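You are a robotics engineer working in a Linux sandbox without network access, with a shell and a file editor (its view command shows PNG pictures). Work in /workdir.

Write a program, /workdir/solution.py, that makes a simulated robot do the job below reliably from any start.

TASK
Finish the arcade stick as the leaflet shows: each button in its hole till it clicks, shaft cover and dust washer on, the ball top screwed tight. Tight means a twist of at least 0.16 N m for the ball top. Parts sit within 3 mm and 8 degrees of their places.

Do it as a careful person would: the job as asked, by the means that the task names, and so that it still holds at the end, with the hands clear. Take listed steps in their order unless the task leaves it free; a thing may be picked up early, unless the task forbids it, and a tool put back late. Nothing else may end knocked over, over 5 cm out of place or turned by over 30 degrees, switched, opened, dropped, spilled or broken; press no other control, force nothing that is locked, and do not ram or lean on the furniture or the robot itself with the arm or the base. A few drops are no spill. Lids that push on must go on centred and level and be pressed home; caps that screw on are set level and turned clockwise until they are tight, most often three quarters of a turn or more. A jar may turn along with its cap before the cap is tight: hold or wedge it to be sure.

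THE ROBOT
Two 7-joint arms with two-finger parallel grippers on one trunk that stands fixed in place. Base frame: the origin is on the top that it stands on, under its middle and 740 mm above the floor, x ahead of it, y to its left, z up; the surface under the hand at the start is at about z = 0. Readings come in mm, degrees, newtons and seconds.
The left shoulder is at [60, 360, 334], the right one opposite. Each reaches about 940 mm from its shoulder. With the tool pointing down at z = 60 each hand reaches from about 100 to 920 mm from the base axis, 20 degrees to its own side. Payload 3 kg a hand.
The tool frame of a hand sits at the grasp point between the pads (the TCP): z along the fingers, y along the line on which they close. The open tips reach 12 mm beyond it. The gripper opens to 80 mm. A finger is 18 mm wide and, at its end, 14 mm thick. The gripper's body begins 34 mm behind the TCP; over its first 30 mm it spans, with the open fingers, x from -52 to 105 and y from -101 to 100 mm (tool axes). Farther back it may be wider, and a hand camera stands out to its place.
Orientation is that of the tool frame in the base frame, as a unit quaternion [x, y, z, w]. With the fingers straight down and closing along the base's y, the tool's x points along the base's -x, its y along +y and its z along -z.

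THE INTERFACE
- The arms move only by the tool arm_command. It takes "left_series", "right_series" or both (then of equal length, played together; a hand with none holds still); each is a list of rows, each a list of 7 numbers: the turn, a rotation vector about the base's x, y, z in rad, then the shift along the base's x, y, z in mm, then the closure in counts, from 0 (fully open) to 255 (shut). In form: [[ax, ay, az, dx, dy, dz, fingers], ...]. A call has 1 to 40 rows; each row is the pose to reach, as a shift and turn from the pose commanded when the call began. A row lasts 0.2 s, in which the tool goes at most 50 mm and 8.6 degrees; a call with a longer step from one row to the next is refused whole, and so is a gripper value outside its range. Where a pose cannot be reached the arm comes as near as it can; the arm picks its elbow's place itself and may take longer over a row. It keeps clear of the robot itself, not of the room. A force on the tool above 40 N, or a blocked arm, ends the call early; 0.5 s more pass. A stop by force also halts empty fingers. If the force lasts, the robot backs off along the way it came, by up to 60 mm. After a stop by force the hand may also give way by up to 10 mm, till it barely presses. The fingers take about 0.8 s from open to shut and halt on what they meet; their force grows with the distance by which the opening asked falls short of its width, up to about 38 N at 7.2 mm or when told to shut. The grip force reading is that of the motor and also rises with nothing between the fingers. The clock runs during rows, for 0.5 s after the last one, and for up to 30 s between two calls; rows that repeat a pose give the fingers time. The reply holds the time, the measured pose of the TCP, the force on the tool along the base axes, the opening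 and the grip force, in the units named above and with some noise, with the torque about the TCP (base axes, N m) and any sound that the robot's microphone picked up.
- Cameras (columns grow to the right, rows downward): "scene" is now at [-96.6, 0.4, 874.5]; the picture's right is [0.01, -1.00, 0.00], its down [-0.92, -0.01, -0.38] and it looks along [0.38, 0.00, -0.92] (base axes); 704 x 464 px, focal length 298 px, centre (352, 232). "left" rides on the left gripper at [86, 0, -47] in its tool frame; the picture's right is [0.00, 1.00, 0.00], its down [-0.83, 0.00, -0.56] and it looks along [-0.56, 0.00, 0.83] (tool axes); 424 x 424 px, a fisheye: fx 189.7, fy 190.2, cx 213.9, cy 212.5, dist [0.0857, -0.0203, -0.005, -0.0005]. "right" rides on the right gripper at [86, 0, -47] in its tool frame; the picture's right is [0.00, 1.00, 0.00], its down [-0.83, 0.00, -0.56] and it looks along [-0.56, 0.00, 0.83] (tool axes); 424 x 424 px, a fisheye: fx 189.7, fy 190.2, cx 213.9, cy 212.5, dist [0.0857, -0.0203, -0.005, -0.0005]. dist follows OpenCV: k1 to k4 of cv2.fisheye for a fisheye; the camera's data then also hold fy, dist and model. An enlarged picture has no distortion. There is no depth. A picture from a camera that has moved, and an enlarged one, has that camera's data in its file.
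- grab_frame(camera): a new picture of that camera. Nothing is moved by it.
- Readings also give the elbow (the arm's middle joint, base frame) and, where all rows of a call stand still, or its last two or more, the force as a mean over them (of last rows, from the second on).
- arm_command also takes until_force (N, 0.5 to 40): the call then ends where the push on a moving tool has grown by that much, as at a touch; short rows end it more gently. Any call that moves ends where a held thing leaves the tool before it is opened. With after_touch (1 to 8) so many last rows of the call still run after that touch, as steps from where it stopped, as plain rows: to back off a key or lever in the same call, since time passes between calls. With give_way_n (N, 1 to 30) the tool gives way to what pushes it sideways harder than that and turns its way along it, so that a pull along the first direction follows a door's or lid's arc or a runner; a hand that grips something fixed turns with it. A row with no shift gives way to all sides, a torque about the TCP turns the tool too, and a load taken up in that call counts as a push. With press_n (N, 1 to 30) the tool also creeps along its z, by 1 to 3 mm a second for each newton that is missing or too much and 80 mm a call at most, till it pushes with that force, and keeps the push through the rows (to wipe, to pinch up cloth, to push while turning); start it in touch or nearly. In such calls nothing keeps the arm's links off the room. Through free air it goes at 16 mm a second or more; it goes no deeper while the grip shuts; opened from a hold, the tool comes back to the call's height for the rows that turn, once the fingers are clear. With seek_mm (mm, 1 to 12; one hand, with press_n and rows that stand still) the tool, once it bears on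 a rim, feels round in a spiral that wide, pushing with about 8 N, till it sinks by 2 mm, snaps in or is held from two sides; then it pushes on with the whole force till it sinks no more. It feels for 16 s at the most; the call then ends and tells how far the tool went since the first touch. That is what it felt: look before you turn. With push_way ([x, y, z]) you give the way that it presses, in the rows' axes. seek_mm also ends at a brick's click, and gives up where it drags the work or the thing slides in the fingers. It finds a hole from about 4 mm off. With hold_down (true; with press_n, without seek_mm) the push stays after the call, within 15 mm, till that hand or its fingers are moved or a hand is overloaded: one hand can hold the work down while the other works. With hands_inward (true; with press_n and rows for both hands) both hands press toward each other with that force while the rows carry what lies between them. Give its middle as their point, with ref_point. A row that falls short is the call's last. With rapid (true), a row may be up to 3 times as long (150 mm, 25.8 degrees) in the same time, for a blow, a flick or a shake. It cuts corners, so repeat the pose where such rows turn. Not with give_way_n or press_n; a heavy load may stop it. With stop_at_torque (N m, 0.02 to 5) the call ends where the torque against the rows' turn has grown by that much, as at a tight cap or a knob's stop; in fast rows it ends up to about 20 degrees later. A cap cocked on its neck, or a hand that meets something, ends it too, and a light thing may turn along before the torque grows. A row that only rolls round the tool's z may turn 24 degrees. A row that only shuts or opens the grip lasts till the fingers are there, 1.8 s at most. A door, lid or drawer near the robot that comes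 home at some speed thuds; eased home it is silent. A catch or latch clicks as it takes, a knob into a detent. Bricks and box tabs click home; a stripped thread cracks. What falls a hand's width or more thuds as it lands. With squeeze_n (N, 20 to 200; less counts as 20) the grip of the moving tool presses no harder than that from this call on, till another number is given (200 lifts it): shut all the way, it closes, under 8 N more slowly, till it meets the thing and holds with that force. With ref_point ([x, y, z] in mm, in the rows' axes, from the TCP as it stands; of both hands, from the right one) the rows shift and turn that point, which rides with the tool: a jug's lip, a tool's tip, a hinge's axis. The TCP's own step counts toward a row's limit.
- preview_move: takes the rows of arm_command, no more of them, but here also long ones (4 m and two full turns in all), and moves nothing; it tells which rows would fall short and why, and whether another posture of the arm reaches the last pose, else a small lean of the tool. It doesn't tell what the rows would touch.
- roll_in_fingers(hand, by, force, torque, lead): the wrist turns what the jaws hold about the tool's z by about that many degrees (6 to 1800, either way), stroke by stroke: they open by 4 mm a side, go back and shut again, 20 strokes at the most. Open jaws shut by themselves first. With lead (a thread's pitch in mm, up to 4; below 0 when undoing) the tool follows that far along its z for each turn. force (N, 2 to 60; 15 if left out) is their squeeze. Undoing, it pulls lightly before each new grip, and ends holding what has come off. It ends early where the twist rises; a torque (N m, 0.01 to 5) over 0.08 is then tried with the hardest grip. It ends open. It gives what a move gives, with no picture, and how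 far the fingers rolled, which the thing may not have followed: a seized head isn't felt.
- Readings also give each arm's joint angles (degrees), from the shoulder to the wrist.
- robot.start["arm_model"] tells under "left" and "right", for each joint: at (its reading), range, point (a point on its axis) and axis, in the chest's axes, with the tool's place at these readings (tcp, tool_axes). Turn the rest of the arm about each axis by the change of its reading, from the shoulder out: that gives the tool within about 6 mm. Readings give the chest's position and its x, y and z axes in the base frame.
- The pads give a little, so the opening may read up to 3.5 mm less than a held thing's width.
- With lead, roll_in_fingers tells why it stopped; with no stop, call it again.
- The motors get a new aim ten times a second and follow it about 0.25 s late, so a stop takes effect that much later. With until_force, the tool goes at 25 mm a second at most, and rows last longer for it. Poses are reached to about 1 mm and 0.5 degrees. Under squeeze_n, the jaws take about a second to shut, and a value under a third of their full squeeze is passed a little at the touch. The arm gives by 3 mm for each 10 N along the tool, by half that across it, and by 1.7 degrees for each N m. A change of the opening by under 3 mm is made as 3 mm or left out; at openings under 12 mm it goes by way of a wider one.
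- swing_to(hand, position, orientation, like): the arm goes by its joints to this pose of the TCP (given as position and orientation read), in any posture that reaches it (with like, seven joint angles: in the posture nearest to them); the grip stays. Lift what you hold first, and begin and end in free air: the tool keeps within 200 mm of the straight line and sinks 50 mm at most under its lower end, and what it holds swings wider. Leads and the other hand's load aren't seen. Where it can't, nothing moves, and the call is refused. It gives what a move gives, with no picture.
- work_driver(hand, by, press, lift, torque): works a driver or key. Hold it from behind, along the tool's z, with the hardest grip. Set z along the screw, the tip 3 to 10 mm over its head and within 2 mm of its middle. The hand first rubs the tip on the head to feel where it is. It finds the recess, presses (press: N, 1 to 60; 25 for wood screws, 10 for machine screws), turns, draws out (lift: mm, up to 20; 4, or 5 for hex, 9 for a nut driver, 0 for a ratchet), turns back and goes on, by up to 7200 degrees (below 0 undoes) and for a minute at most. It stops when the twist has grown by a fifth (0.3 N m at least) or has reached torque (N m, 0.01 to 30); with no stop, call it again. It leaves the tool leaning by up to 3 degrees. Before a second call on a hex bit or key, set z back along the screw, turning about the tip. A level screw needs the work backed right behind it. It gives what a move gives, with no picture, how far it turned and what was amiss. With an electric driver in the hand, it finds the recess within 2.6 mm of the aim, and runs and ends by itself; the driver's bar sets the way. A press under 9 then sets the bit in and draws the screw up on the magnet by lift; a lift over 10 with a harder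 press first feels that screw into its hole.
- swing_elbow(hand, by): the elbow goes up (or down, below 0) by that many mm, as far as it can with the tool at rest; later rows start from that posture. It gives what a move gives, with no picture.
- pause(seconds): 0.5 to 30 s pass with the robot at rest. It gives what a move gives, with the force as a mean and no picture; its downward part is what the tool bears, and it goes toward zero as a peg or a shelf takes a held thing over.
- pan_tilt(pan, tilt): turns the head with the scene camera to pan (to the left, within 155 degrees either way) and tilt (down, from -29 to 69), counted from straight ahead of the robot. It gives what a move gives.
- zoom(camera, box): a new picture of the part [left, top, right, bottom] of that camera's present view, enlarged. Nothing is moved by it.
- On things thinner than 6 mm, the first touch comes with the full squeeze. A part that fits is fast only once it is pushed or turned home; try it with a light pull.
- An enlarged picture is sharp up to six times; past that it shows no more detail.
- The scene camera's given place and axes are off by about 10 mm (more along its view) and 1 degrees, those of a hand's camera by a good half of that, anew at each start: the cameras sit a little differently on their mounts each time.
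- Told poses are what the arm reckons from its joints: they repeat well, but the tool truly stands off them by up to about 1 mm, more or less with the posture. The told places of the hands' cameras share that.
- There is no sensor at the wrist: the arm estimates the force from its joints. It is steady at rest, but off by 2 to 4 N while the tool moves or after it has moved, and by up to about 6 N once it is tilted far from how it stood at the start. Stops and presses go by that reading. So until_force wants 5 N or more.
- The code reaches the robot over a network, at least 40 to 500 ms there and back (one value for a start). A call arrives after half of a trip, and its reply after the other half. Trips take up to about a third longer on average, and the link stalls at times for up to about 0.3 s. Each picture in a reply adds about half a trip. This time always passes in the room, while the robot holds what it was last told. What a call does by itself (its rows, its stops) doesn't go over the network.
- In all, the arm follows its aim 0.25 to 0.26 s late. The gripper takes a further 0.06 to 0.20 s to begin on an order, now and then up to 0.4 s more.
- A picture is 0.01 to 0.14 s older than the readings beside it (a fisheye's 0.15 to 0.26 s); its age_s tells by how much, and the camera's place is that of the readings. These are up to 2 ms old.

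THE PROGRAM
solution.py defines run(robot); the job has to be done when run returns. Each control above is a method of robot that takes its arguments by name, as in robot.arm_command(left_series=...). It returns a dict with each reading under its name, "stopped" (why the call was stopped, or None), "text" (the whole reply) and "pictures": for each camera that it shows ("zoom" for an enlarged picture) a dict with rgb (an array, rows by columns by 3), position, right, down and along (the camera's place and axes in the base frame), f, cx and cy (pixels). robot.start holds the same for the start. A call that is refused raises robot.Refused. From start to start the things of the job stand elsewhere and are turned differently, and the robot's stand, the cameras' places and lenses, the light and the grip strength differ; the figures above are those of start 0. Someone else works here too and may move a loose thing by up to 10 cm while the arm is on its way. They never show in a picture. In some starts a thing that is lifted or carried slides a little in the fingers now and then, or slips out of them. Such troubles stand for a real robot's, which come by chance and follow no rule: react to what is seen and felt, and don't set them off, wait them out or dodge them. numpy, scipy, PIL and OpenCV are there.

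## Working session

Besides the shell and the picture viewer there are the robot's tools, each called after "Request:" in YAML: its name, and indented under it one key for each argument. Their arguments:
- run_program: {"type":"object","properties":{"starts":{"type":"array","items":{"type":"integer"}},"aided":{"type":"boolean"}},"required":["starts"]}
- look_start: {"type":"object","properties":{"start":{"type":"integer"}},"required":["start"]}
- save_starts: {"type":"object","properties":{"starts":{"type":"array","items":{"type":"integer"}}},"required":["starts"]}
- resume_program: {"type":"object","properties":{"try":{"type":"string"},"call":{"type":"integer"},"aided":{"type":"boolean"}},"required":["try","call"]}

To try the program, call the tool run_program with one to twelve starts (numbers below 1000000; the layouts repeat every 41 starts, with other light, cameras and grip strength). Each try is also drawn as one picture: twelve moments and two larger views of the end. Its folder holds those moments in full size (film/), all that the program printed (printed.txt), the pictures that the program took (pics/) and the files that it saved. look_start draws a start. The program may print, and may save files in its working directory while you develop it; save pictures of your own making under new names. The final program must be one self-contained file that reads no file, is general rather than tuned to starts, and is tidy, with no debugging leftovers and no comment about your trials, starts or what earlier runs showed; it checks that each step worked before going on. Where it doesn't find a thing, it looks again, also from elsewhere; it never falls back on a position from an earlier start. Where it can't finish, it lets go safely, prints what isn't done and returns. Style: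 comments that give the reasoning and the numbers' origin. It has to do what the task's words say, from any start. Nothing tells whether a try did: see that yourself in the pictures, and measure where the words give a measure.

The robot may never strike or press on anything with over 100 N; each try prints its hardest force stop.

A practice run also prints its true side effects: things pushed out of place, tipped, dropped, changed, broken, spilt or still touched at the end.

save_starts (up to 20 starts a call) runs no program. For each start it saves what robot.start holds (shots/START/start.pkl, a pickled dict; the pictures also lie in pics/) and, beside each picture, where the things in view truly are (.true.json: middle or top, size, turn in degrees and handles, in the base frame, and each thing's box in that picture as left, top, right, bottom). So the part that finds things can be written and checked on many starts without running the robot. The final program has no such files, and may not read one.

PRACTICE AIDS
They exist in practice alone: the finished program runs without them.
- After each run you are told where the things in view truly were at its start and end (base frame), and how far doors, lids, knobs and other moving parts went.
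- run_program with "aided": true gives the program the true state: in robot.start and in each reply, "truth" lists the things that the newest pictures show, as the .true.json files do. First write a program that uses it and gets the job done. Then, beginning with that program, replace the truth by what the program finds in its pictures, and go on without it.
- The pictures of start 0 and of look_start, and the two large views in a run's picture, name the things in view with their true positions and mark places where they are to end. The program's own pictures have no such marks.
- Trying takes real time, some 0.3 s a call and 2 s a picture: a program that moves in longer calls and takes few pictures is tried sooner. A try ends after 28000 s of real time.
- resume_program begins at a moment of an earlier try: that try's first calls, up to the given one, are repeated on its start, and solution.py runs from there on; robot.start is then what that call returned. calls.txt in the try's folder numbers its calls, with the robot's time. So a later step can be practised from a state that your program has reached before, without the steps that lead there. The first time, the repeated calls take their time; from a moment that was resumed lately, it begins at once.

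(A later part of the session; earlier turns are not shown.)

```bash
cd /workdir && cat src/f_planning.py
```

```text
# ------------------------------------------------------------------------------------ planning

# From so far over a grasp and back along the tool the camera sees the part well past the fingers.
HOVER = (25., 35.)
BARRED = 1e5  # the price of a pose at which the hand would hit something
LANE_X = 420.  # along this line both arms reach everywhere, clear of their own columns
PITCHES = (-36, 60)  # beyond these the hand touches the table with a part standing on it
STRAIGHT = 13.  # with more pitch than this the finger tips come too low over the panel


class Option(namedtuple("Option", "cost arm pose opening")):
    """A way to hold a part or to put it somewhere; the least costly one in reach is taken."""

    def is_like(self, other):
        return self.arm is other.arm and self.pose.steps_to(other.pose, 30, 20) < 1


class Room:
    """How high things stand over each cell of the map, as layers with a price for entering."""

    def __init__(self, case, board, spots, guess):
        known = np.where((from_arm_feet() < ARM_FOOT_RADIUS) | (MAP[..., 0] > WALL_X), 900., 0.)
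        lumps = [case.block().skin(300) + 1.5 * UP, *(box.skin(1000) for box in MAST),
                 *(part.skin() for part in case.fittings()),
                 *(Part(spot.kinds[0], spot.at).skin() for spot in spots)]
        if board:
            lumps += [board.corners() + Board.HEIGHT * UP,
                      *(board.world(peg + 5 * circle(8) + Board.PEG_HEIGHT * UP)
                        for peg in Board.PEGS)]
        for points in lumps:
            known = np.maximum(known, footprint(points) * points[:, 2].max())
        self.taken = np.maximum(known, guess) > 0

        def widened(heights, by):
            return cv2.dilate(heights.astype(np.float32), disc(by / CELL))

        # The price is for each mm that the hand dips into a layer, up to 10 mm for what is known.
        self.layers = [(widened(known, 2), 1e6, 10), (widened(known, 6), 3, 10),
                       (widened(known, 12), 1, 10), (guess, 3, 60), (widened(guess, 16), 0.4, 60)]

    def dips(self, heights, points):
        column, row = np.clip(np.round(cells(points)).astype(int), 0,
                              np.array(heights.shape[::-1]) - 1).T
        return max(0., (heights[row, column] - points[:, 2]).max())

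    def risk(self, arm, pose, hand):
        """The price of standing at this pose; hand is what outline() gives."""
        fingers, body = (pose.world(points) for points in hand)
        points = np.vstack([fingers - UP, body - 4 * UP, around(arm.wrist(pose), 75)])
        return sum(price * min(self.dips(heights, points), most)
                   for heights, price, most in self.layers)

    def sees(self, eye, target):
        return self.dips(self.layers[0][0], np.linspace(target, eye, 40)[2:]) == 0

    def clearings(self, near):
        """Places on the bare table with the most room round them, best first."""
        room = cv2.distanceTransform((~self.taken).astype(np.uint8), cv2.DIST_L2, 5) * CELL
        handy = (np.abs(MAP - [335, 0, 0]) < [185, 400, 1]).all(-1) & (from_arm_feet() > 260)
        worth = handy * (np.minimum(room, 90) - 0.03 * np.linalg.norm(MAP - near, axis=-1))
        for _ in range(5):
            place = MAP[np.unravel_index(worth.argmax(), worth.shape)]
            worth = worth * (np.linalg.norm(MAP - place, axis=-1) > 70)
            yield place


# The last link of the arm is a drum round the tool's axis behind the hand.
HAND_BODY = np.vstack([*(box.skin(9) for box in HAND_BOXES),
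                       *(90 * circle(40) - back * UP for back in (110, 150, 190))])


@lru_cache(None)
def outline(opening):
    return np.vstack([box.skin(4) for box in finger_boxes(opening)]), HAND_BODY


def climbs(pose, height):
    """Ways from the pose up to that height: straight up and, from a leaning pose, back along the
    tool, which keeps the wrist away from an overhanging shoulder."""
    rise = max(0., height - pose.at[2])
    slanted = [pose.raised(0, rise / -pose.axes[2, 2])] if abs(pose.pitch) > STRAIGHT else []
    return slanted + [pose.raised(rise)]


def route(room, arm, goal, *onward):
    """Poses that lead up, across and down to the goal, such that the onward ones are in reach
    too. A low way is preferred: what slips from the fingers then has not far to fall."""
    fingers, body = outline(round(arm.opening))
    hand = (np.vstack([fingers, arm.held.skin()]) if arm.held else fingers, body)

    def price(path):
        # Straight up from where the hand stands is always free.
        legs = path if distance(path[0].at[:2], arm.pose.at[:2]) < 1 else [arm.pose, *path]
        poses = [a.toward(b, share) for a, b in zip(legs, legs[1:])
                 for share in np.linspace(0, 1, int(a.steps_to(b, 20, 10)) + 2)]
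        risk = max(room.risk(arm, pose.raised(-10), hand) for pose in poses)
        strain = np.mean(np.sort([arm.strain(pose) for pose in poses])[-5:])
        return risk + strain + path[-2].at[2] / 20 + 2 * len(path)

    direct = [[start, end, goal] for height in (100, 135, 200, 300)[arm.held is None:]
              for start, end in product(climbs(arm.pose, height), climbs(goal, height))]
    by_lane = [[start, *(Pose([LANE_X, *pose.at[1:]], pose.yaw) for pose in (start, end)), end, goal]
               for start, end, _ in direct]
    ways = [way for paths in (direct, by_lane)
            for way in sorted(zip(map(price, paths), paths), key=lambda way: way[0])[:3]]
    for cost, path in sorted(ways, key=lambda way: way[0]):
        if cost < BARRED and arm.reaches(*path, *onward):
            return path
    return None


def by_cost(room, options):
    """The options from the least costly on. The room's price is slow to reckon, so it is added
    only to those that come up."""
    queue = sorted((option.cost, k, False) for k, option in enumerate(options))
    while queue:
        cost, k, priced = heapq.heappop(queue)
        _, arm, pose, opening = options[k]
        if priced:
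            yield options[k]._replace(cost=cost)
        else:
            cost += room.risk(arm, pose, outline(round(opening)))
            if cost < BARRED:
                heapq.heappush(queue, (cost, k, True))


def righting_pitch(held):
    """The tool's pitch at which the held part stands most nearly upright."""
    return float(np.degrees(np.arctan2(held.axis[0], -held.axis[2])))


def held_tilt(held, pitch):
    return angle(Pose(np.zeros(3), 0, pitch).axes @ held.axis, UP)


def goes_on(held, leeway=0.):
    """Whether the part can go on as it is held. The ball is screwed about the tool's axis."""
    if held.kind is BALL:
        return held_tilt(held, 0) < 1 + leeway
    pitch = righting_pitch(held)
    return abs(pitch) < STRAIGHT + leeway and held_tilt(held, pitch) < 5


def grasp_pose(part, yaw, pitch, aside=0.):
    """The part's grip lies 4 mm short of the finger tips, toward their lower corner; a ball taken
    straight lies in the middle of the pads. aside shifts the grasp along the tool's x.
    Also tells by how much the floor keeps the tips from getting that far down."""
    pose = Pose(np.zeros(3), yaw, pitch)
    bite = np.array([np.clip(aside - 6 * np.sin(np.radians(pitch)), -7, 7), 0,
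                     3 if part.kind is BALL and abs(pitch) < STRAIGHT else 8])
    along = abs(part.axis @ pose.axes[:, 1]) > 0.7  # taken end to end
    pose = pose.placed(part.at + (0 if along else part.shape.grip) * part.axis - pose.axes @ bite)
    bottom = part.at[2] - part.depth
    floor = PANEL if bottom > Board.PEG_HEIGHT else min(bottom, Board.HEIGHT)
    short = max(0., floor + 1.5 - pose.world([(-9, 0, TIPS), (9, 0, TIPS)])[:, 2].min())
    return pose.raised(short), short


def grasps(room, arms, part, inertia):
    """Every way to take the part, priced by how well it can then be stood upright; inertia weighs
    the way there."""
    options, skin = [], part.skin() - part.at
    ends = [part, Part(part.kind, part.at, -part.axis)] if part.kind is COVER else [part]
    for part in ends if part.tilt > 45 else [max(ends, key=lambda end: end.axis[2])]:
        lying = 15 < part.tilt < 165
        step = 90 if lying and part.kind is not BALL else 15
        for yaw, pitch, aside in grid(heading(part.axis) * lying + np.arange(0, 360, step),
                                      np.arange(PITCHES[0], PITCHES[1] + 1, 3), (0, -5, 5)):
            pose, short = grasp_pose(part, yaw, pitch, aside)
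            held, opening = part.seen_from(pose), np.ptp(skin @ pose.axes[:, 1]) + 10
            needed = righting_pitch(held)
            left = held_tilt(held, np.clip(needed, *np.add(PITCHES, (3, -3))))
            cost = (0.4 * abs(needed) + 30 * (not goes_on(held)) + 3 * abs(aside) + 10 * short
                    + 2 * max(0., left - part.shape.topple / 2) + 80 * (left > part.shape.topple)
                    + 25 * (not room.sees(arms[0].eye(pose.raised(*HOVER)).at, part.at)))
            for arm in arms:
                pose = Pose(pose.at, arm.unwound(pose.at, yaw), pitch)
                options.append(Option(cost + arm.strain(pose) + inertia * arm.effort(pose),
                                      arm, pose, opening))
    return options


def next_grasp(room, arms, part):
    """A part set down still leaning is next taken at a steep pitch; this is that grasp's price."""
    if part.tilt < part.shape.topple:
        return 0.
    poses = [(arm, grasp_pose(part, arm.unwound(part.at, heading(part.axis) + side), pitch)[0])
             for arm in arms for side, pitch in ((0, PITCHES[1] - 3), (180, PITCHES[0] + 6))]
    return min(100., *(arm.strain(pose) + room.risk(arm, pose, outline(46)) for arm, pose in poses))


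def holding(held, foot, yaw, pitch):
    """The pose of the tool that puts the held part's foot at this point."""
    pose = Pose(np.zeros(3), yaw, pitch)
    return pose.placed(foot - pose.axes @ held.foot)


def placings(arm, foot, pitches):
    """Every way to bring the held part's foot to this point and let go there."""
    options = []
    for yaw, pitch in grid(np.arange(0, 360, 15), pitches):
        pose = holding(arm.held, foot, arm.unwound(foot, yaw), pitch)
        low = arm.held.carried_by(pose)
        pose = pose.raised(foot[2] + low.depth - low.at[2])
        cost = 4 * held_tilt(arm.held, pitch) + arm.strain(pose) + arm.effort(pose)
        options.append(Option(cost, arm, pose, arm.opening + 10))
    return options
```

```bash
cd /workdir && head -c 29000 src/g_job.py
```

```text
# ------------------------------------------------------------------------------------- the job

TRUST = 0.45  # the least support of a fit that is acted on; a wrong one gets about 0.3
ATTEMPTS = 16  # for one step; each regrasp and each slip uses one up

# How a part goes on: where its foot meets the case (over the panel), how far it is lowered from
# there, how far it must have gone to be surely in its hole or over the shaft, and the hardest push
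# for that. A button's chamfers alone let it sink by 3.5 mm, and past 8 mm the fingers would meet
# its neighbours.
Entry = namedtuple("Entry", "height depth least push")
ENTRIES = {COVER: Entry(37, 37, 22, 12), WASHER: Entry(37, 31, 22, 8), BALL: Entry(37, 9, 2, 8)}
BUTTON_ENTRY = Entry(0, 8, 6, 18)


class Job:
    def __init__(self, robot):
        self.robot, self.scene = robot, Camera(robot, "scene")
        self.arms = [Arm(robot, side) for side in ("left", "right")]
        self.done, self.case, self.board, self.table = [], None, None, None
        self.spots = []
        self.tried = []  # places from which the present step's part could not be had
        self.choice, self.regrets = [], []  # the last option taken, and those that ended badly
        self.at_seat = False  # whether that part has been let go at its seat
        self.ball_axis = UP  # as the ball was last set down

    # Moving about

    def room(self):
        spots = [spot for spot in self.spots if spot.alone > 0.6]
        return Room(self.case, self.board, spots, self.table.guess)

    def other(self, arm):
        return self.arms[arm is self.arms[0]]

    def choose(self, room, options, *over):
        """The least costly option that an arm can reach, and the way to a pose so far over it.
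        What is like a choice that ended in a setback costs more."""
        failed = []
        options = [o._replace(cost=o.cost + 20 * sum(map(o.is_like, self.regrets))) for o in options]
        for option in by_cost(room, options):
            _, arm, pose, _ = option
            if not any(option.is_like(f) and crowding(f.pose) < crowding(pose) + 1 for f in failed):
                self.park([self.other(arm)])  # only one arm is over the table at a time
                path = route(room, arm, pose.raised(*over), pose)
                if path:
                    self.choice = [option]
                    return option, path
                failed.append(option)
            if len(failed) > 40:
                break
        raise Setback("no free way is in reach")

    def park(self, arms):
        for arm in arms:
            if arm.pose.steps_to(arm.home, 10, 5) > 1:
                path = self.table and route(self.room(), arm, arm.home)
                high = at_height(arm.pose.at, arm.home.at[2])
                path = path or [arm.pose.placed(high), arm.pose.placed([LANE_X, *high[1:]]),
                                arm.home]
                arm.travel(*path)
                arm.untangle()

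    # Looking

    def survey(self):
        self.park(self.arms)
        view = self.scene.zoom(FIELD)
        if self.case is None or support([view], self.case) < 0.6:
            case = find_case(view, self.done)
            expect(case, "the case is not to be seen")
            self.case = case
        self.table = Survey(view, self.case, self.board)
        self.spots = self.table.spots
        for spot in self.spots:
            if WASHER in spot.kinds and spot.alone > 0.8 and spot.levels[0] == Board.SEAT:
                self.board = find_board(view, spot.at) or self.board

    def calibrate_hand(self, arm):
        """Views of the case from all round, near and far, tell how the camera sits on the hand."""
        self.survey()
        room, views, sides = self.room(), [], []
        arm.camera.error = np.zeros(6)
        for side, height in ((-25, 250), (-90, 150), (25, 135), (90, 190), (-55, 190), (55, 150)):
            pose = Pose(at_height(self.case.at, height), arm.easy_yaw(self.case.at) + side)
            # So far back the camera faces the middle of the panel.
            pose = pose.placed(pose.world([0.67 * (height + 47 - PANEL) - 86, 0, 0]))
            path = route(room, arm, pose) or route(room, arm, pose.placed([330, 0, height]))
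            if path:
                arm.travel(*path)
                views.append(arm.look(self.case.world(grid((-105, 115), (-80, 80), [0.]))))
                sides.append(side)
                if len(views) > 3 and np.ptp(sides) > 140:
                    break
        error, case = calibrate(views, *rough_calibration(views, self.case), (8, 1), 10)
        expect(all(support([corrected(view, error)], case) > 0.6 for view in views),
               "the views of the case disagree")
        arm.camera.error, self.case = error, case

    def calibrate_scene(self):
        """The case, as the hands measured it, tells how the scene camera stands."""
        self.park(self.arms)
        self.scene.error = np.zeros(6)
        view = self.scene.zoom(FIELD)
        seen = find_case(view, self.done)
        expect(seen and distance(seen.at, self.case.at) < 60, "the case was moved")
        error = np.r_[(self.case.at - seen.at) @ view.axes, 0, 0, 0]
        self.scene.error, _ = calibrate([view], self.case, error, (12, 1.2), 0.01)

    def outlooks(self):
        """The spots that the scene camera shows, near and far; then those that the hand cameras
        show, stretch by stretch, looking back at what the scene camera cannot see."""
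        yield self.spots
        for field in OUTFIELDS:
            table = Survey(self.scene.zoom(field), self.case, self.board)
            self.table.guess = np.minimum(self.table.guess, table.guess)
            yield table.spots
        room = self.room()
        for y, x in product((0, 280, -280, -560, 560), (490, 330)):
            at = np.array([x, y, 300.])
            options = [Option(0.1 * abs(yaw - 180) + arm.strain(pose), arm, pose, 80)
                       for arm, yaw in product(self.arms, range(90, 271, 45))
                       for pose in [Pose(at, arm.unwound(at, yaw))]]
            with suppress(Setback):
                (_, arm, _, _), path = self.choose(room, options, 0)
                arm.closure = 0
                arm.travel(*path)
                view = arm.look(at_height(arm.pose.world([-110, 0, 0]), 0) + 210 * circle(8))
                yield Survey(view, self.case, self.board).spots

    def locate(self, kind):
        """The spot that looks most like this kind. One on the panel is in the way and so goes
        first; each try at a spot in vain cuts its worth."""
        found = []
        for spots in self.outlooks():
            for spot in [spot for spot in spots if kind in spot.kinds]:
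                misses = sum(distance(spot.at, place) < 15 for place in self.tried)
                urgency = 5 if PANEL in spot.levels else 1
                found.append((spot.likeness(kind) * urgency * 0.35 ** misses, spot))
            if any(worth > 0.3 for worth, _ in found):
                break
        expect(any(worth > 0.01 for worth, _ in found), f"no {kind.name} is to be seen")
        return max(found, key=lambda pair: pair[0])[1]

    def examine(self, arm, spot, guess):
        """The part at this spot, as the hand camera sees it from over the grasp."""
        view = arm.look(around(guess.at, 42))
        view.screens.append(self.case)
        fits = [recognise(view, spot.guesses(kind), reach)
                for kind, reach in product(spot.kinds, (7, 16))]
        # From straight above, ball and red button look alike; then the scene camera's word holds.
        part, trust = max(fits, key=lambda fit: fit[1] + 0.1 * (fit[0].kind is guess.kind))
        expect(trust > TRUST and part.kind is guess.kind,
               f"no {guess.kind.name} is at {spot.at[:2].round()}")
        if part.kind is BALL:
            return find_socket(view, part) or guess.placed(part.at)
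        return part

    def inspect_ball(self, arm):
        """A ball may lie on any side, so the other hand looks where its hole is."""
        looker, room = self.other(arm), self.room()
        # The hands face each other over the middle of the table, clear of all that stands on it.
        for hand in (arm, looker):
            pose = Pose([360, 90 * hand.sign, 220], -90 * hand.sign)
            path = route(room, hand, pose)
            expect(path, "the ball cannot be shown to the other hand")
            hand.travel(*path)
            hand.raise_elbow()  # a low elbow would leave the wrist no room to bend
            hand.travel(Pose(pose.at, pose.yaw, -60))
        for eye, pitch in ((looker, -60), (arm, -60), (looker, -5)):
            arm.travel(Pose(arm.pose.at, arm.pose.yaw, pitch))
            held = arm.held.carried_by(arm.tool)
            view = eye.look(around(held.at, 26))
            view.screens += arm.screens()
            ball = fit([view], Part(BALL, held.at, view.at - held.at), 3, 0.01, (6, 4, 2, 1, 1))
            ball = find_socket(view, ball)
            if ball:
                arm.held = Part(BALL, arm.held.at, ball.axis @ arm.tool.axes)
                return
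        arm.held = Part(BALL, arm.held.at, (0, 1, -0.5))  # only a pad can hide it from all three

    def measure_held(self, arm):
        """The jaws centre the part, but along their pads it may have slid and turned."""
        view = arm.look(around(arm.tool.world(arm.held.at), 36))
        guess = arm.held.carried_by(arm.tool)
        turning = 0.01 if guess.kind is BALL else (1.5, 6, 1.5)
        part = fit([view], guess, (5, 1, 5), turning, (6, 4, 2.5, 1.5, 1, 1), frame=arm.tool.axes)
        expect(support([view], part) > 0.3, "the part is not seen in the fingers")
        arm.held = part.seen_from(arm.tool)
        return part

    def measure_case(self, arm, step, screens):
        """The step's seat alone shows too few edges, so the nearest button holes are in view too."""
        view = arm.look(np.vstack([around(self.case.mouth(step), 45),
                                   self.case.world((10, -7, 0) + 35 * circle(8))]))
        case = fit([view], self.case, (3, 3, 0.01), (0.01, 0.01, 0.5), (5, 3, 2, 1, 1), screens)
        expect(support([view], case, screens) > TRUST, "the case is not where it was")
        self.case = case

    def measure_seated(self, arm, step):
        """How far the step's part stands over its seat; infinite if it is not there."""
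        seated = self.case.seated(step)
        self.measure_case(arm, step, [seated])
        seated, screens = self.case.seated(step), [self.case.block()]
        view = arm.look(around(seated.at, 40))
        part = max((fit([view], seated, (0.4, 0.4, 8), 1, reaches, screens)
                    for reaches in ((2, 1, 1), (6, 4, 2, 1, 1))),
                   key=lambda part: support([view], part, screens))
        return part.at[2] - seated.at[2] if support([view], part, screens) > TRUST else np.inf

    # Handling

    def fetch(self, kind):
        """Finds a part of this kind, grips and lifts it; gives the arm that holds it."""
        spot = self.locate(kind)
        self.spots = [other for other in self.spots if distance(other.at, spot.at) > 12]
        self.tried.append(spot.at)
        room, arm = self.room(), None
        part = Part(kind, spot.at, self.ball_axis if kind is BALL else UP).resting(spot.levels[0])
        # Each look may call for another grasp, but the hand grows ever less willing to move on.
        for inertia in (1, 5, 25, 125, 625):
            option, path = self.choose(room, grasps(room, self.arms, part, inertia), *HOVER)
            option.arm.closure = closure_for(option.opening)
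            if option.arm is arm and arm.pose.steps_to(path[-1], 15, 16) < 1:
                break
            arm = option.arm
            arm.follow(path)
            part = self.examine(arm, spot, part)
        else:
            raise Setback(f"the views of the {kind.name} disagree")
        arm.travel(path[-1], option.pose.raised(HOVER[0]), pace=15)
        arm.go(option.pose, pace=3, until_force=8)
        expect(distance(arm.pose.at, option.pose.at) < 2.5, "the fingers met something")
        if grasp_pose(part, option.pose.yaw, option.pose.pitch)[1] > 2:
            arm.go(option.pose.raised(-4.5), pace=0.5, until_force=5)  # the tips feel for the floor
        # The thin cover and washer get the lightest grip there is.
        arm.set_jaws(0, squeeze_n=20 if kind.shape.bore else 200)
        expect(arm.opening > 5, f"the {kind.name} is not between the fingers")
        held = part.seen_from(arm.tool)
        arm.held = held.placed(held.at * [1, 0, 1])
        self.tried.pop()
        arm.travel(arm.pose.raised(HOVER[0]), arm.pose.raised(*HOVER), pace=20)
        return arm

    def let_go(self, arm, rise):
        arm.held = None
        arm.set_jaws(arm.opening + 10)
        arm.travel(arm.pose.raised(rise), pace=15)

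    def set_down(self, arm):
        """Stands the held part on a free spot, as upright as the hand can get it."""
        room = self.room()
        best = np.clip(righting_pitch(arm.held), *PITCHES)
        pitches = [*(best - np.sign(best) * np.arange(0, min(abs(best), 13), 3)), 0]
        options = [Option(cost + next_grasp(room, self.arms, arm.held.carried_by(pose)), arm, pose,
                          opening) for place in room.clearings(arm.pose.at)
                   for cost, _, pose, opening in placings(arm, place, pitches)]
        option, path = self.choose(room, options, 30)
        arm.follow(path)
        arm.go(option.pose.raised(8), pace=10, until_force=8)
        arm.go(option.pose.raised(-1), pace=1.5, until_force=6)
        if arm.held.kind is BALL:
            ball = arm.held.carried_by(arm.tool)
            self.ball_axis = ball.axis if ball.tilt > SPHERE.topple else UP
        self.let_go(arm, 60)

    def put_on(self, arm, step):
        """Lowers the held part into its hole or over the shaft."""
        def pitch():
            return 0. if step.kind is BALL else righting_pitch(arm.held)

        def entered():
            return rim.at[2] - arm.pose.at[2] > entry.least

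        entry, room = ENTRIES.get(step.kind, BUTTON_ENTRY), self.room()
        foot = self.case.mouth(step) + (entry.height - entry.depth) * UP
        arm.follow(self.choose(room, placings(arm, foot, [pitch()]), entry.depth + 22)[1])
        for _ in range(3):
            self.measure_case(arm, step, [self.measure_held(arm)])
            expect(goes_on(arm.held, leeway=8), "the part has turned in the fingers")
            rim = holding(arm.held, self.case.mouth(step) + entry.height * UP, arm.pose.yaw, pitch())
            arm.travel(rim.raised(4), pace=10)
            # It takes the harder push for a chamfer to draw part and hand to the middle.
            for force in (8, entry.push):
                if not entered():
                    arm.go(rim.raised(-entry.depth), pace=1.2, until_force=force)
            if not entered():
                arm.stay(3, press_n=8, seek_mm=3, push_way=[0, 0, -1])
                arm.go(arm.pose.raised(max(0., rim.at[2] - entry.depth - arm.pose.at[2])), pace=4)
            expect(arm.opening > 5, "the part slipped from the fingers")
            if entered():
                self.at_seat = True
                return
            arm.travel(rim.raised(22), pace=10)
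        raise Setback(f"the {step.kind.name} does not go on")

    def press_home(self, arm, step):
        """Shut fingers press the button till it clicks; its tabs hold it only 1 mm too high, too
        little to see. They give at about 17 N, and the arm yields 3 mm for each 10 N."""
        home = Pose(self.case.seated(step).at + (step.kind.shape.top + TIPS) * UP, arm.pose.yaw)
        arm.set_jaws(0, squeeze_n=20)
        arm.go(home.raised(4), pace=3, until_force=8)
        straight = arm.pose.at[2] < home.at[2] + 7  # a cocked button is not to be forced
        for under in (6, 9) if straight else ():
            arm.go(home.raised(-under), pace=1., until_force=35)
            if "snap" in arm.text or "click" in arm.text:
                break
        arm.go(home.raised(8), pace=10)  # the force falling off may itself stop this move
        arm.travel(home.raised(32), pace=15)
        expect(straight, f"the {step.kind.name} is cocked in its hole")

    def screw_tight(self, arm, step):
        """The ball runs down about 6 turns. The hand creeps up its round top meanwhile, so it is
        set back to the ball's middle after every 4 strokes."""
        grip = self.case.seated(step).at + 6 * UP
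        for _ in range(12):
            if arm.held is None:
                arm.closure = closure_for(46)
                arm.travel(Pose(grip, arm.pose.yaw), pace=8)
            arm.held = None
            # Half as much again as the 0.16 N m asked for covers the error of the reading.
            arm.read(self.robot.roll_in_fingers(hand=arm.side, by=600, torque=0.24, lead=1))
            arm.closure = closure_for(arm.opening)
            tight = "rose to the torque" in arm.text
            if tight:
                break
        arm.travel(Pose(grip + 45 * UP, arm.pose.yaw), pace=15)
        expect(tight, "the ball top does not get tight")

    def return_to_seat(self, step):
        """Looks from several sides for a part that was let go at its seat. Gives the arm that
        then stands over it, or None if the part is gone."""
        over, room = self.case.seated(step).at + 60 * UP, self.room()
        for side in (0, -70, 70):
            options = [Option(abs(swerve) + arm.strain(pose) + arm.effort(pose), arm, pose, 50)
                       for arm, swerve in product(self.arms, (0, -30, 30))
                       for pose in [Pose(over, arm.easy_yaw(over) + side + swerve)]]
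            (_, arm, _, _), path = self.choose(room, options, 0)
            arm.closure = closure_for(50)
            arm.follow(path)
            if self.measure_seated(arm, step) < np.inf:
                return arm
        self.at_seat = False
        return None

    def attempt(self, step):
        """Tells whether the step is done; if not, its part was stood up for a better grasp."""
        self.survey()
        arm = self.at_seat and self.return_to_seat(step)
        if not arm:
            arm = self.fetch(step.kind)
            if step.kind is BALL and goes_on(arm.held, leeway=8):
                self.inspect_ball(arm)
            if not goes_on(arm.held, leeway=8):
                self.set_down(arm)
                return False
            self.put_on(arm, step)
            if step.kind is not BALL:
                self.let_go(arm, 25 if step in BUTTON_STEPS else 50)
        if step in BUTTON_STEPS:
            self.press_home(arm, step)
        elif step.kind is BALL:
            self.screw_tight(arm, step)
        # The camera tells heights to about 1 mm.
        expect(self.measure_seated(arm, step) < 2.5, f"the {step.kind.name} is not in its seat")
        return True

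    def recover(self):
        """Puts down what is still held and lifts the hands clear."""
        for arm in self.arms:
            arm.stay()
            if arm.held and arm.opening > 5:
                self.set_down(arm)
            elif arm.closure == 255 and arm.opening > 5:
                self.let_go(arm, 60)
            arm.held = None

    def persist(self, action, *arguments):
        """Tries an action until it works; False from it means that it is to be gone on with."""
        upset = False
        for _ in range(ATTEMPTS):
            try:
                if upset:
                    self.recover()
                upset = False
                if action(*arguments) is not False:
                    return True
            except (Setback, self.robot.Refused) as trouble:
                print(f"Setback: {trouble}")
                upset, self.regrets, self.choice = True, self.regrets + self.choice, []
        return False

    def run(self):
        if (all(self.persist(self.calibrate_hand, arm) for arm in self.arms)
                and self.persist(self.calibrate_scene)):
            for step in STEPS:
                self.at_seat, self.tried, self.regrets = False, [], []
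                if not self.persist(self.attempt, step):
                    self.persist(self.recover)
                    break
                self.done.append(step)
        self.persist(self.park, self.arms)
        missing = [step.kind.name for step in STEPS if step not in self.done]
        print("Not done: " + ", ".join(missing) if missing else "The arcade stick is finished.")


def run(robot):
    Job(robot).run()
```

```bash
cd /workdir && cat tools/ed.py tools/f.sh tools/show.sh dev/hook.py dev/trace.py dev/lib.py dev/fk.py dev/x4.py dev/x5.py; ls runs | tail -20; nproc
```

```text
def sub(f,a,b):
    s=open(f).read();assert s.count(a)==1,(f,a,s.count(a));open(f,'w').write(s.replace(a,b))
def meth(f,name,new):
    s=open(f).read();assert s.count(f"    def {name}(")==1;a=s.index(f"    def {name}(");b=a
    while True:
        b=s.index("\n\n",b+1)
        if s[b+2:b+10] in ("    def ","    # Ha","    # Lo","    # Mo","    @pro","    @sta") or s[b+2]=="\n": break
    open(f,'w').write(s[:a]+new.strip('\n')+s[b:])
def func(f,name,new):
    s=open(f).read();a=s.index(f"\ndef {name}(")+1;b=s.find("\n\n\n",a)
    open(f,'w').write(s[:a]+new.strip('\n')+(s[b:] if b>0 else "\n"))
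A,B,C,D,E,F,G=[f'/workdir/src/{n}.py' for n in 'a_geometry b_things c_vision d_arms e_table f_planning g_job'.split()]
f () 
{ 
    awk -v a=$2 -v b=$3 '/^  \[[0-9]+\]/{n=substr($1,2)+0} n>=a&&n<=b' runs/$1/log.txt | grep -v "preview\|zoom" | sed 's/the force on the tool changed by as much.*/FORCE/' | cut -c1-${4:-210}
}
#!/bin/bash
# the job-level lines of a run's log
grep -v "^  \[" /workdir/runs/$1/log.txt | cut -c1-${2:-230}


# ---- development only
import builtins as _b, pickle as _pk, time as _t, traceback as _tb
np.set_printoptions(precision=2,suppress=True,linewidth=200)
_log=open('log.txt','w')
def log(*a): _b.print(*a,file=_log,flush=True)
def _extra(r): return ' | '.join(l for l in r['text'].split('\n') if not l.startswith(('left_','right_','time_s','chest','head','stops so','left joints allow','right joints allow')))
class Proxy:
    def __init__(s,robot):
        s._r=robot;s.start=robot.start;s.Refused=robot.Refused;s._f=open('calls.pkl','wb');s.n=0;s.truth=robot.start.get('truth');s._dump('start',{},robot.start)
    def _dump(s,name,kw,r): _pk.dump((name,kw,dict(r)),s._f);s._f.flush()
    def __getattr__(s,name):
        def call(**kw):
            s.n+=1
            try: r=getattr(s._r,name)(**kw)
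            except s.Refused as e:
                log(f'  [{s.n}] REFUSED',name,e);s._dump(name,kw,{'refused':str(e)});raise
            s._dump(name,kw,r)
            if r.get('truth'): s.truth=r['truth']
            side='left' if 'left_series' in kw or kw.get('hand')=='left' else 'right'
            o={k:v for k,v in kw.items() if 'series' not in k and k!='box'}
            if 'time_s' in r: log(f"  [{s.n}] {r['time_s']}s {name[:3]} {side[0]} {len(kw.get(side+'_series',[]))} {o or ''} at",r[side+'_position'],'f',r[side+'_force'],'tz',r[side+'_ft_torque'][2],'w',r[side+'_gripper_width'],_extra(r)[:260])
            elif name=='preview_move': log(f'  [{s.n}] preview',side[0],_extra(r)[:150])
            else: log(f'  [{s.n}]',name,o)
            return r
        return call
# traces of the job's steps against the truth (development only)
_P=[None];_n=[0]
def _truth(kind,at):
    T=[o for o in (_P[0].truth or []) if kind.name in o['name']]
    if not T: return ''
    o=min(T,key=lambda o:distance(o['centre'],at));return f"off {at-np.array(o['centre'])} true tilt {o['tilt']}"
def _snap(view,bodies,tag,screens=()):
    im=np.clip(view.rgb*1.15,0,255).astype(np.uint8);im=cv2.resize(im,None,fx=1.5,fy=1.5,interpolation=cv2.INTER_CUBIC)
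    for b in bodies:
        pts,n,off,sure=trace(view,b,1.5,screens)
        for p,s in zip(view.pixels(pts)*1.5,sure): cv2.circle(im,(int(p[0]),int(p[1])),1,(0,255,255) if s>.5 else (255,0,255),-1)
    cv2.putText(im,f'{_P[0].n} {tag}',(3,16),0,.55,(255,255,0));cv2.imwrite(f'v{_P[0].n:03d}.jpg',im[...,::-1])
_views=open('views.pkl','wb');_last=[None]
def _wrap(cls,name,after=None,before=None):
    f=getattr(cls,name) if cls else globals()[name]
    def g(*a,**k):
        if before: before(*a,**k)
        t=_t.process_time();r=f(*a,**k)
        if after: after(r,*a,**k)
        return r
    setattr(cls,name,g) if cls else globals().__setitem__(name,g)
def _b2(b): return (type(b).__name__,b.at,b.axes,getattr(b,'half',None),getattr(getattr(b,'kind',None),'name',None))
def _look(v,arm,*a):
    _last[0]=v;_pk.dump(dict(n=_P[0].n,side=arm.side,rgb=v.rgb.astype(np.uint8),at=v.at,axes=v.axes,f=v.f,c=v.centre,tool=_b2(arm.tool),opening=arm.opening,
        arms=[(_b2(x.tool),x.opening,x.held and _b2(x.held)) for x in _J[0].arms],case=_b2(_J[0].case),done=len(_J[0].done),truth=_P[0].truth),_views);_views.flush()
_wrap(Arm,'look',_look)
_rec=[]
_wrap(None,'recognise',lambda r,v,g,reach:_rec.append((r,reach)) if reach>5 else None)
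_wrap(Job,'choose',lambda r,s,room,o,*ab:log('CHOOSE',r[0].arm.side,r[0].pose.at,'yaw',round(r[0].pose.yaw),'pitch',round(r[0].pose.pitch,1),'cost',round(r[0].cost,1),'best',round(min(x.cost for x in o),1),'crowd',round(crowding(r[0].pose),1),'way',[int(p.at[2]) for p in r[1]]))
_ex=Job.examine
def _examine(s,arm,spot,g):
    _rec.clear();kind=g.kind
    try: return _ex(s,arm,spot,g)
    finally:
        if _rec:
            (p,t),lv=max(_rec,key=lambda r:r[0][1]);_snap(_last[0],[p],f'{p.kind.name} {t:.2f}')
            log('EXAMINE',kind.name,'spot',_truth(kind,spot.at),'| found',p.kind.name,p.at,'tilt',round(p.tilt,1),_truth(p.kind,p.at),[(r[0].kind.name[:3],lv,round(float(r[1]),2)) for r,lv in _rec])
Job.examine=_examine
def _held(p,s,arm):
    v=_last[0]
    log('HELD',arm.held.at,'axis',arm.held.axis,'support',round(support([v],p),2),_truth(p.kind,p.at));_snap(v,[p,s.case],'held')
_wrap(Job,'measure_held',_held)
_mc=Job.measure_case
def _mcase(s,arm,st,sc):
    o=s.case
    try: _mc(s,arm,st,sc)
    finally: v=_last[0];_snap(v,[s.case],'case',sc);log('CASE',s.case.at,round(heading(s.case.axes[:,0]),2),'moved',s.case.at-o.at,'support',round(support([v],s.case,sc),2))
Job.measure_case=_mcase
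_wrap(Job,'measure_seated',lambda r,s,arm,st:(log('SEATED',st.kind.name,round(r,2),_truth(st.kind,s.case.seated(st).at)),_snap(_last[0],[s.case.seated(st)],f'seated {r:.1f}',[s.case.block()])))
_wrap(None,'calibrate',lambda r,vs,*a:log('CALIB',r[0][:3],np.degrees(r[0][3:]),r[1].at,round(heading(r[1].axes[:,0]),2),[round(float(support([corrected(v,r[0])],r[1])),2) for v in vs],[(o['centre'],o['yaw']) for o in _P[0].truth or [] if 'case' in o['name']]))
_wrap(Job,'attempt',before=lambda s,st:log('=== STEP',STEPS.index(st),st.kind.name))
_wrap(Job,'survey',lambda r,s:log('SURVEY',' '.join(f"{p.kinds[0].name[:3]}({p.at[0]:.0f},{p.at[1]:.0f})" for p in s.spots if p.alone>.7),'board',s.board and s.board.at))
_wrap(None,'find_socket',lambda r,v,b:(log('SOCKET',r and (r.axis,round(r.tilt,1)),_truth(BALL,b.at)),_snap(v,[r or b],'socket')))
_wrap(Job,'inspect_ball',lambda r,s,arm:log('INSPECTED',arm.held.axis,round(held_tilt(arm.held,0),1)))
_wrap(Arm,'untangle',lambda r,a:log('HOME',a.side,a.joints) if abs(a.joints[2])>40 else None)
_wrap(Job,'locate',lambda r,s,k:log('LOCATE',r.at,round(r.likeness(k),2),'alone',round(r.alone,2),r.levels))
def print(*a): _b.print(f'[{_P[0].n}]',*a);log('!!!',*a)
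_J=[None]
def run(robot):
    _P[0]=robot=Proxy(robot);_J[0]=job=Job(robot)
    try: main(job)
    except Exception: log(_tb.format_exc());raise
    finally: log('CPU',_t.process_time())
def main(job): job.run()
import glob,pickle,sys,numpy as np,cv2
from PIL import Image
np.set_printoptions(precision=2,suppress=True,linewidth=200)
exec(''.join(open(f).read() for f in sorted(glob.glob('/workdir/src/*.py'))))
def mkview(p,corr=None,screens=()):
    axes=np.column_stack([p['right'],p['down'],p['along']]);u,_,vt=np.linalg.svd(axes);axes=u@vt
    return View(cv2.GaussianBlur(p['rgb'].astype(np.float32),(0,0),0.7),p['position'],axes,p['f'],(p['cx'],p['cy']),screens)
def overlay(view,bodies,scale=1,reach=1.5,screens=(),text='',gain=1.0,crop=None):
    im=cv2.resize(np.clip(view.rgb*gain,0,255).astype(np.uint8),None,fx=scale,fy=scale,interpolation=cv2.INTER_CUBIC)
    allp=[]
    for b in bodies:
        pts,n,off,sure=trace(view,b,reach,screens)
        for p,q,s in zip(view.pixels(pts)*scale,view.pixels(pts+n*off[:,None])*scale,sure):
            cv2.circle(im,(int(p[0]),int(p[1])),1,(0,255,255) if s>.5 else (255,0,255),-1)
            if s>.5: cv2.line(im,(int(p[0]),int(p[1])),(int(q[0]),int(q[1])),(255,255,255),1)
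        allp.append(view.pixels(pts)*scale)
    if crop:
        a=np.vstack(allp+[view.pixels(bodies[0].at)[None]*scale]);c=(a.min(0)+a.max(0))/2;h=max(40,(a.max(0)-a.min(0)).max()*.65)
        im=cv2.resize(cv2.getRectSubPix(im,(int(2*h),int(2*h)),(float(c[0]),float(c[1]))),(crop,crop),interpolation=cv2.INTER_AREA)
    for k,t in enumerate(text.split('\n')): cv2.putText(im,t,(3,12+13*k),0,.4,(255,255,0))
    return im
def tile(ims,cols,out='/workdir/pics/a.png'):
    H=max(i.shape[0] for i in ims);W=max(i.shape[1] for i in ims)
    m=np.zeros((H*((len(ims)+cols-1)//cols),W*cols,3),np.uint8)
    for k,i in enumerate(ims): m[H*(k//cols):H*(k//cols)+i.shape[0],W*(k%cols):W*(k%cols)+i.shape[1]]=i
    Image.fromarray(m).save(out)
def calls(run):
    f=open(f'/workdir/runs/{run}/calls.pkl','rb');out=[]
    while True:
        try: out.append(pickle.load(f))
        except EOFError: return out
KINDS={k.name:k for k in(RED,YELLOW,BLUE,GREEN,ORANGE,COVER,WASHER,BALL)}
def views(run):
    f=open(f'/workdir/runs/{run}/views.pkl','rb');out={}
    while True:
        try: d=pickle.load(f)
        except EOFError: return out
        tool=Body(*d['tool'][1:3]);d['tool']=tool
        d['case']=Case(d['case'][1],heading(d['case'][2][:,0]),STEPS[:d['done']])
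        d['view']=View(d['rgb'].astype(np.float32),d['at'],d['axes'],d['f'],d['c'],[b.carried_by(tool) for b in finger_boxes(d['opening'])+HAND_BOXES[:1]]);out[d['n']]=d
exec(open('/workdir/dev/lib.py').read())
def fk(m,q):
    R=np.eye(3);t=np.zeros(3);out=[]
    for p0,a0,at,a in zip(m['point'],m['axis'],m['at'],q):
        p=R@np.array(p0)+t;ax=R@np.array(a0);out.append((p+[0,0,333.8],ax))
        S=turn(unit(ax),a-at);R=S@R;t=S@(t-p)+p
    return out
# deliberate drops: each step's first carry(ies) end with the part let fall somewhere
import random as _rnd
_drops={}
_po=Job.put_on
def _tstate(kind): return [(o['centre'],o['tilt']) for o in _P[0].truth if kind.name in o['name']]
def _put_on(s,arm,step):
    k=STEPS.index(step);n=_drops[k]=_drops.get(k,0)+1
    R=_rnd.Random(int(s.case.at[0]/7)*131+int(s.case.at[1]/7)*17+k*5+n+int(_P[0].start['left_position'][0]))
    if n>(2 if step.kind in(WASHER,COVER) else 1): return _po(s,arm,step)
    mode=R.choice(['panel','panel','hole','tip','table']) if k<6 else R.choice(['tip','table']) if k in(6,9) else ['table','panel'][n-1]
    room=s.room()
    if mode in('panel','hole'):
        if mode=='panel': at=s.case.world([R.uniform(-110,110),R.uniform(-65,65),0]);h=R.uniform(25,55)
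        else: at=s.case.mouth(R.choice(STEPS[k:6]))+[R.uniform(-4,4),R.uniform(-4,4),0];h=14
        opts=placings(arm,at+h*UP,[R.uniform(-10,10)])
    else:
        at=next(room.clearings(np.array([R.uniform(200,450),R.uniform(-300,100),0])));h=R.uniform(60,105)
        opts=placings(arm,at+h*UP,[R.uniform(35,58) if mode=='tip' else R.uniform(-10,10)])
    o,path=s.choose(room,opts,5);arm.travel(*path,o.pose)
    arm.held=None;arm.closure=0;arm.go(o.pose.moved(np.array([R.uniform(-12,12),R.uniform(-12,12),10,0,0,0])*(mode!='hole')),pace=10);arm.go(arm.pose.raised(30))
    arm.look(around(at,90));log('DROPPED',mode,at,round(h),_tstate(step.kind))
    raise Setback('dev drop')
Job.put_on=_put_on
import re
def main(job):
    L,R=job.arms;rb=job.robot
    job.park(job.arms)
    def frame(arm,pts):
        v=arm.look(pts);log('LOOK',rb.n,L.joints,R.joints)
    # scans from home
    for arm in (L,R):
        for pitch in (48,54,60,66,-27,-33):
            row=[]
            for yaw in (-105,-90,-75,-60,-45,-30,-15,0):
                y=yaw+(180 if pitch<0 else 0);at=np.array([107.,251,15.5])
                p=Pose(at,arm.unwound(at,y),pitch);p=p.placed(at-p.axes@[-6*np.sign(pitch),0,8])
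                h=p.raised(*HOVER);c=climbs(h,200)[0]
                path=[Pose([LANE_X,arm.pose.at[1],400],arm.pose.yaw),Pose([LANE_X,*c.at[1:]],c.yaw),c,h,p]
                poses=[]
                for a,b in zip([arm.pose,*path],path):
                    k=int(a.steps_to(b,400,30))+1;poses+=[a.toward(b,(i+1)/k) for i in range(k)]
                t=rb.preview_move(**{f'{arm.side}_series':arm.rows(poses,arm.tool)})['text']
                m=re.search(r'row (\d+): (.*?); short by ([\d.]+) mm and ([\d.]+)',t)
                row.append(f"{yaw}:"+(f"{len(poses)-int(m[1])}/{m[2][-5:]}/{float(m[3]):.0f}{'A' if 'another posture' in t else ''}" if m else 'OK')+f"(c{crowding(p):.0f})")
            log('SCAN',arm.side,pitch,*row)
    # the hands look at each other, and at the mast
    R.travel(Pose([420,-660,400],-20),Pose([420,-170,260],90,0));R.raise_elbow()
    L.travel(Pose([420,660,400],20),Pose([420,130,180],0,0));L.raise_elbow()
    R.travel(Pose([420,-120,230],90,-55))
    for yaw in (0,-90,-180):
        L.travel(Pose([420,130,180],yaw,0));frame(R,around(L.tool.world([0,0,-110]),150))
    L.travel(Pose([420,130,300],0),Pose([420,660,400],20))
    R.travel(Pose([420,-170,260],90,0))
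    for at,yaw in (([200,-150,160],135),([260,-60,180],170)):
        try:
            R.travel(Pose([300,-150,220],yaw,0),Pose(at,yaw,-25));frame(R,around(np.array([20.,0,110]),130))
        except Setback as e: log('!!!',e)
021_start17
021_start6
021_start9
022_start0
022_start14
022_start17
022_start6
023_start41
023_start42
023_start52
023_start58
024_start17
024_start19
024_start2
024_start3
024_start4
024_start5
024_start7
024_start9
025_start9
2
```

```bash
cd /workdir && cat runs/02[2-4]_*/log.txt | grep "preview" | sed -E 's/^ *\[[0-9]+\] preview [lr] //; s/[0-9]+(\.[0-9]+)?/N/g' | cut -c1-110 | sort | uniq -c | sort -rn | head -30; echo; cat runs/02[2-4]_*/log.txt | grep -v preview | grep "out of reach" | sed -E 's/.*(out of reach.*)/\1/; s/[0-9]+(\.[0-9]+)?/N/g' | cut -c1-140 | sort | uniq -c | sort -rn | head -20
```

```text
   2182 every row is in reach
    285 left hand would fall short: row N (row N: the arm would meet the robot's body; short by N mm and N degrees; no
    255 right hand would fall short: row N (row N: the arm would meet the robot's body; short by N mm and N degrees; n
    113 right hand would fall short: row N, N (row N: the arm would meet the robot's body; short by N mm and N degrees
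     98 left hand would fall short: row N, N, N (row N: the arm would meet the other arm; short by N mm and N degrees;
     93 right hand would fall short: row N, N, N, N, N, N, N, N, N, N (row N: the arm would meet the robot's body; sho
     67 left hand would fall short: row N (row N: the arm would meet the other arm; short by N mm and N degrees; anoth
     58 left hand would fall short: row N, N (row N: the arm would meet the robot's body; short by N mm and N degrees;
     49 right hand would fall short: row N (row N: the arm would meet the robot's body; short by N mm and N degrees; a
     46 right hand would fall short: row N, N (row N: joint N, N at its end (N is at the shoulder); short by N mm and 
     30 left hand would fall short: row N (row N: the arm would meet the robot's body; short by N mm and N degrees; an
     17 right hand would fall short: row N, N, N (row N: the arm would meet the other arm; short by N mm and N degrees
     12 left hand would fall short: row N, N (row N: the arm would meet the other arm; short by N mm and N degrees; no
     11 left hand would fall short: row N, N, N, N (row N: the arm would meet the other arm; short by N mm and N degre
     11 left hand would fall short: row N, N (row N: the arm would meet the other arm; short by N mm and N degrees; an
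     10 left hand would fall short: row N, N (row N: joint N, N at its end (N is at the shoulder); short by N mm and N
      6 left hand would fall short: row N, N, N (row N: the arm would meet the robot's body; short by N mm and N degre
      3 right hand would fall short: row N, N (row N: the arm would meet the other arm; short by N mm and N degrees; n
      3 left hand would fall short: row N, N, N, N, N (row N: the arm would meet the other arm; short by N mm and N de
      3 left hand would fall short: row N, N, N, N (row N: joint N at its end (N is at the shoulder); short by N mm an
      2 right hand would fall short: row N, N (row N: the arm would meet the other arm; short by N mm and N degrees; a
      2 right hand would fall short: row N (row N: the arm would meet the other arm; short by N mm and N degrees; anot
      2 left hand would fall short: row N, N, N, N, N, N, N, N (row N: the arm would meet the other arm; short by N mm
      2 left hand would fall short: row N, N, N (row N: joint N at its end (N is at the shoulder); short by N mm and N
      1 right hand would fall short: row N, N, N, N, N, N (row N: the arm would meet the other arm; short by N mm and 
      1 right hand would fall short: row N, N, N, N, N (row N: the arm would meet the other arm; short by N mm and N d
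      1 left hand would fall short: row N, N, N, N, N, N, N, N, N (row N: the arm would meet the other arm; short by N

     92 out of reach, approached as far as the arm can: row N
     71 out of reach, approached as far as the arm can: row N (row N: the arm would meet the other arm; short by N mm and N degrees)
     68 out of reach, approached as far as the arm can: row N (row N: the arm would meet the robot's body; short by N mm and N degrees)
      1 out of reach, approached as far as the arm can: row N (row N: joint N at its end (N is at the shoulder); short by N mm and N degrees) | hear
```

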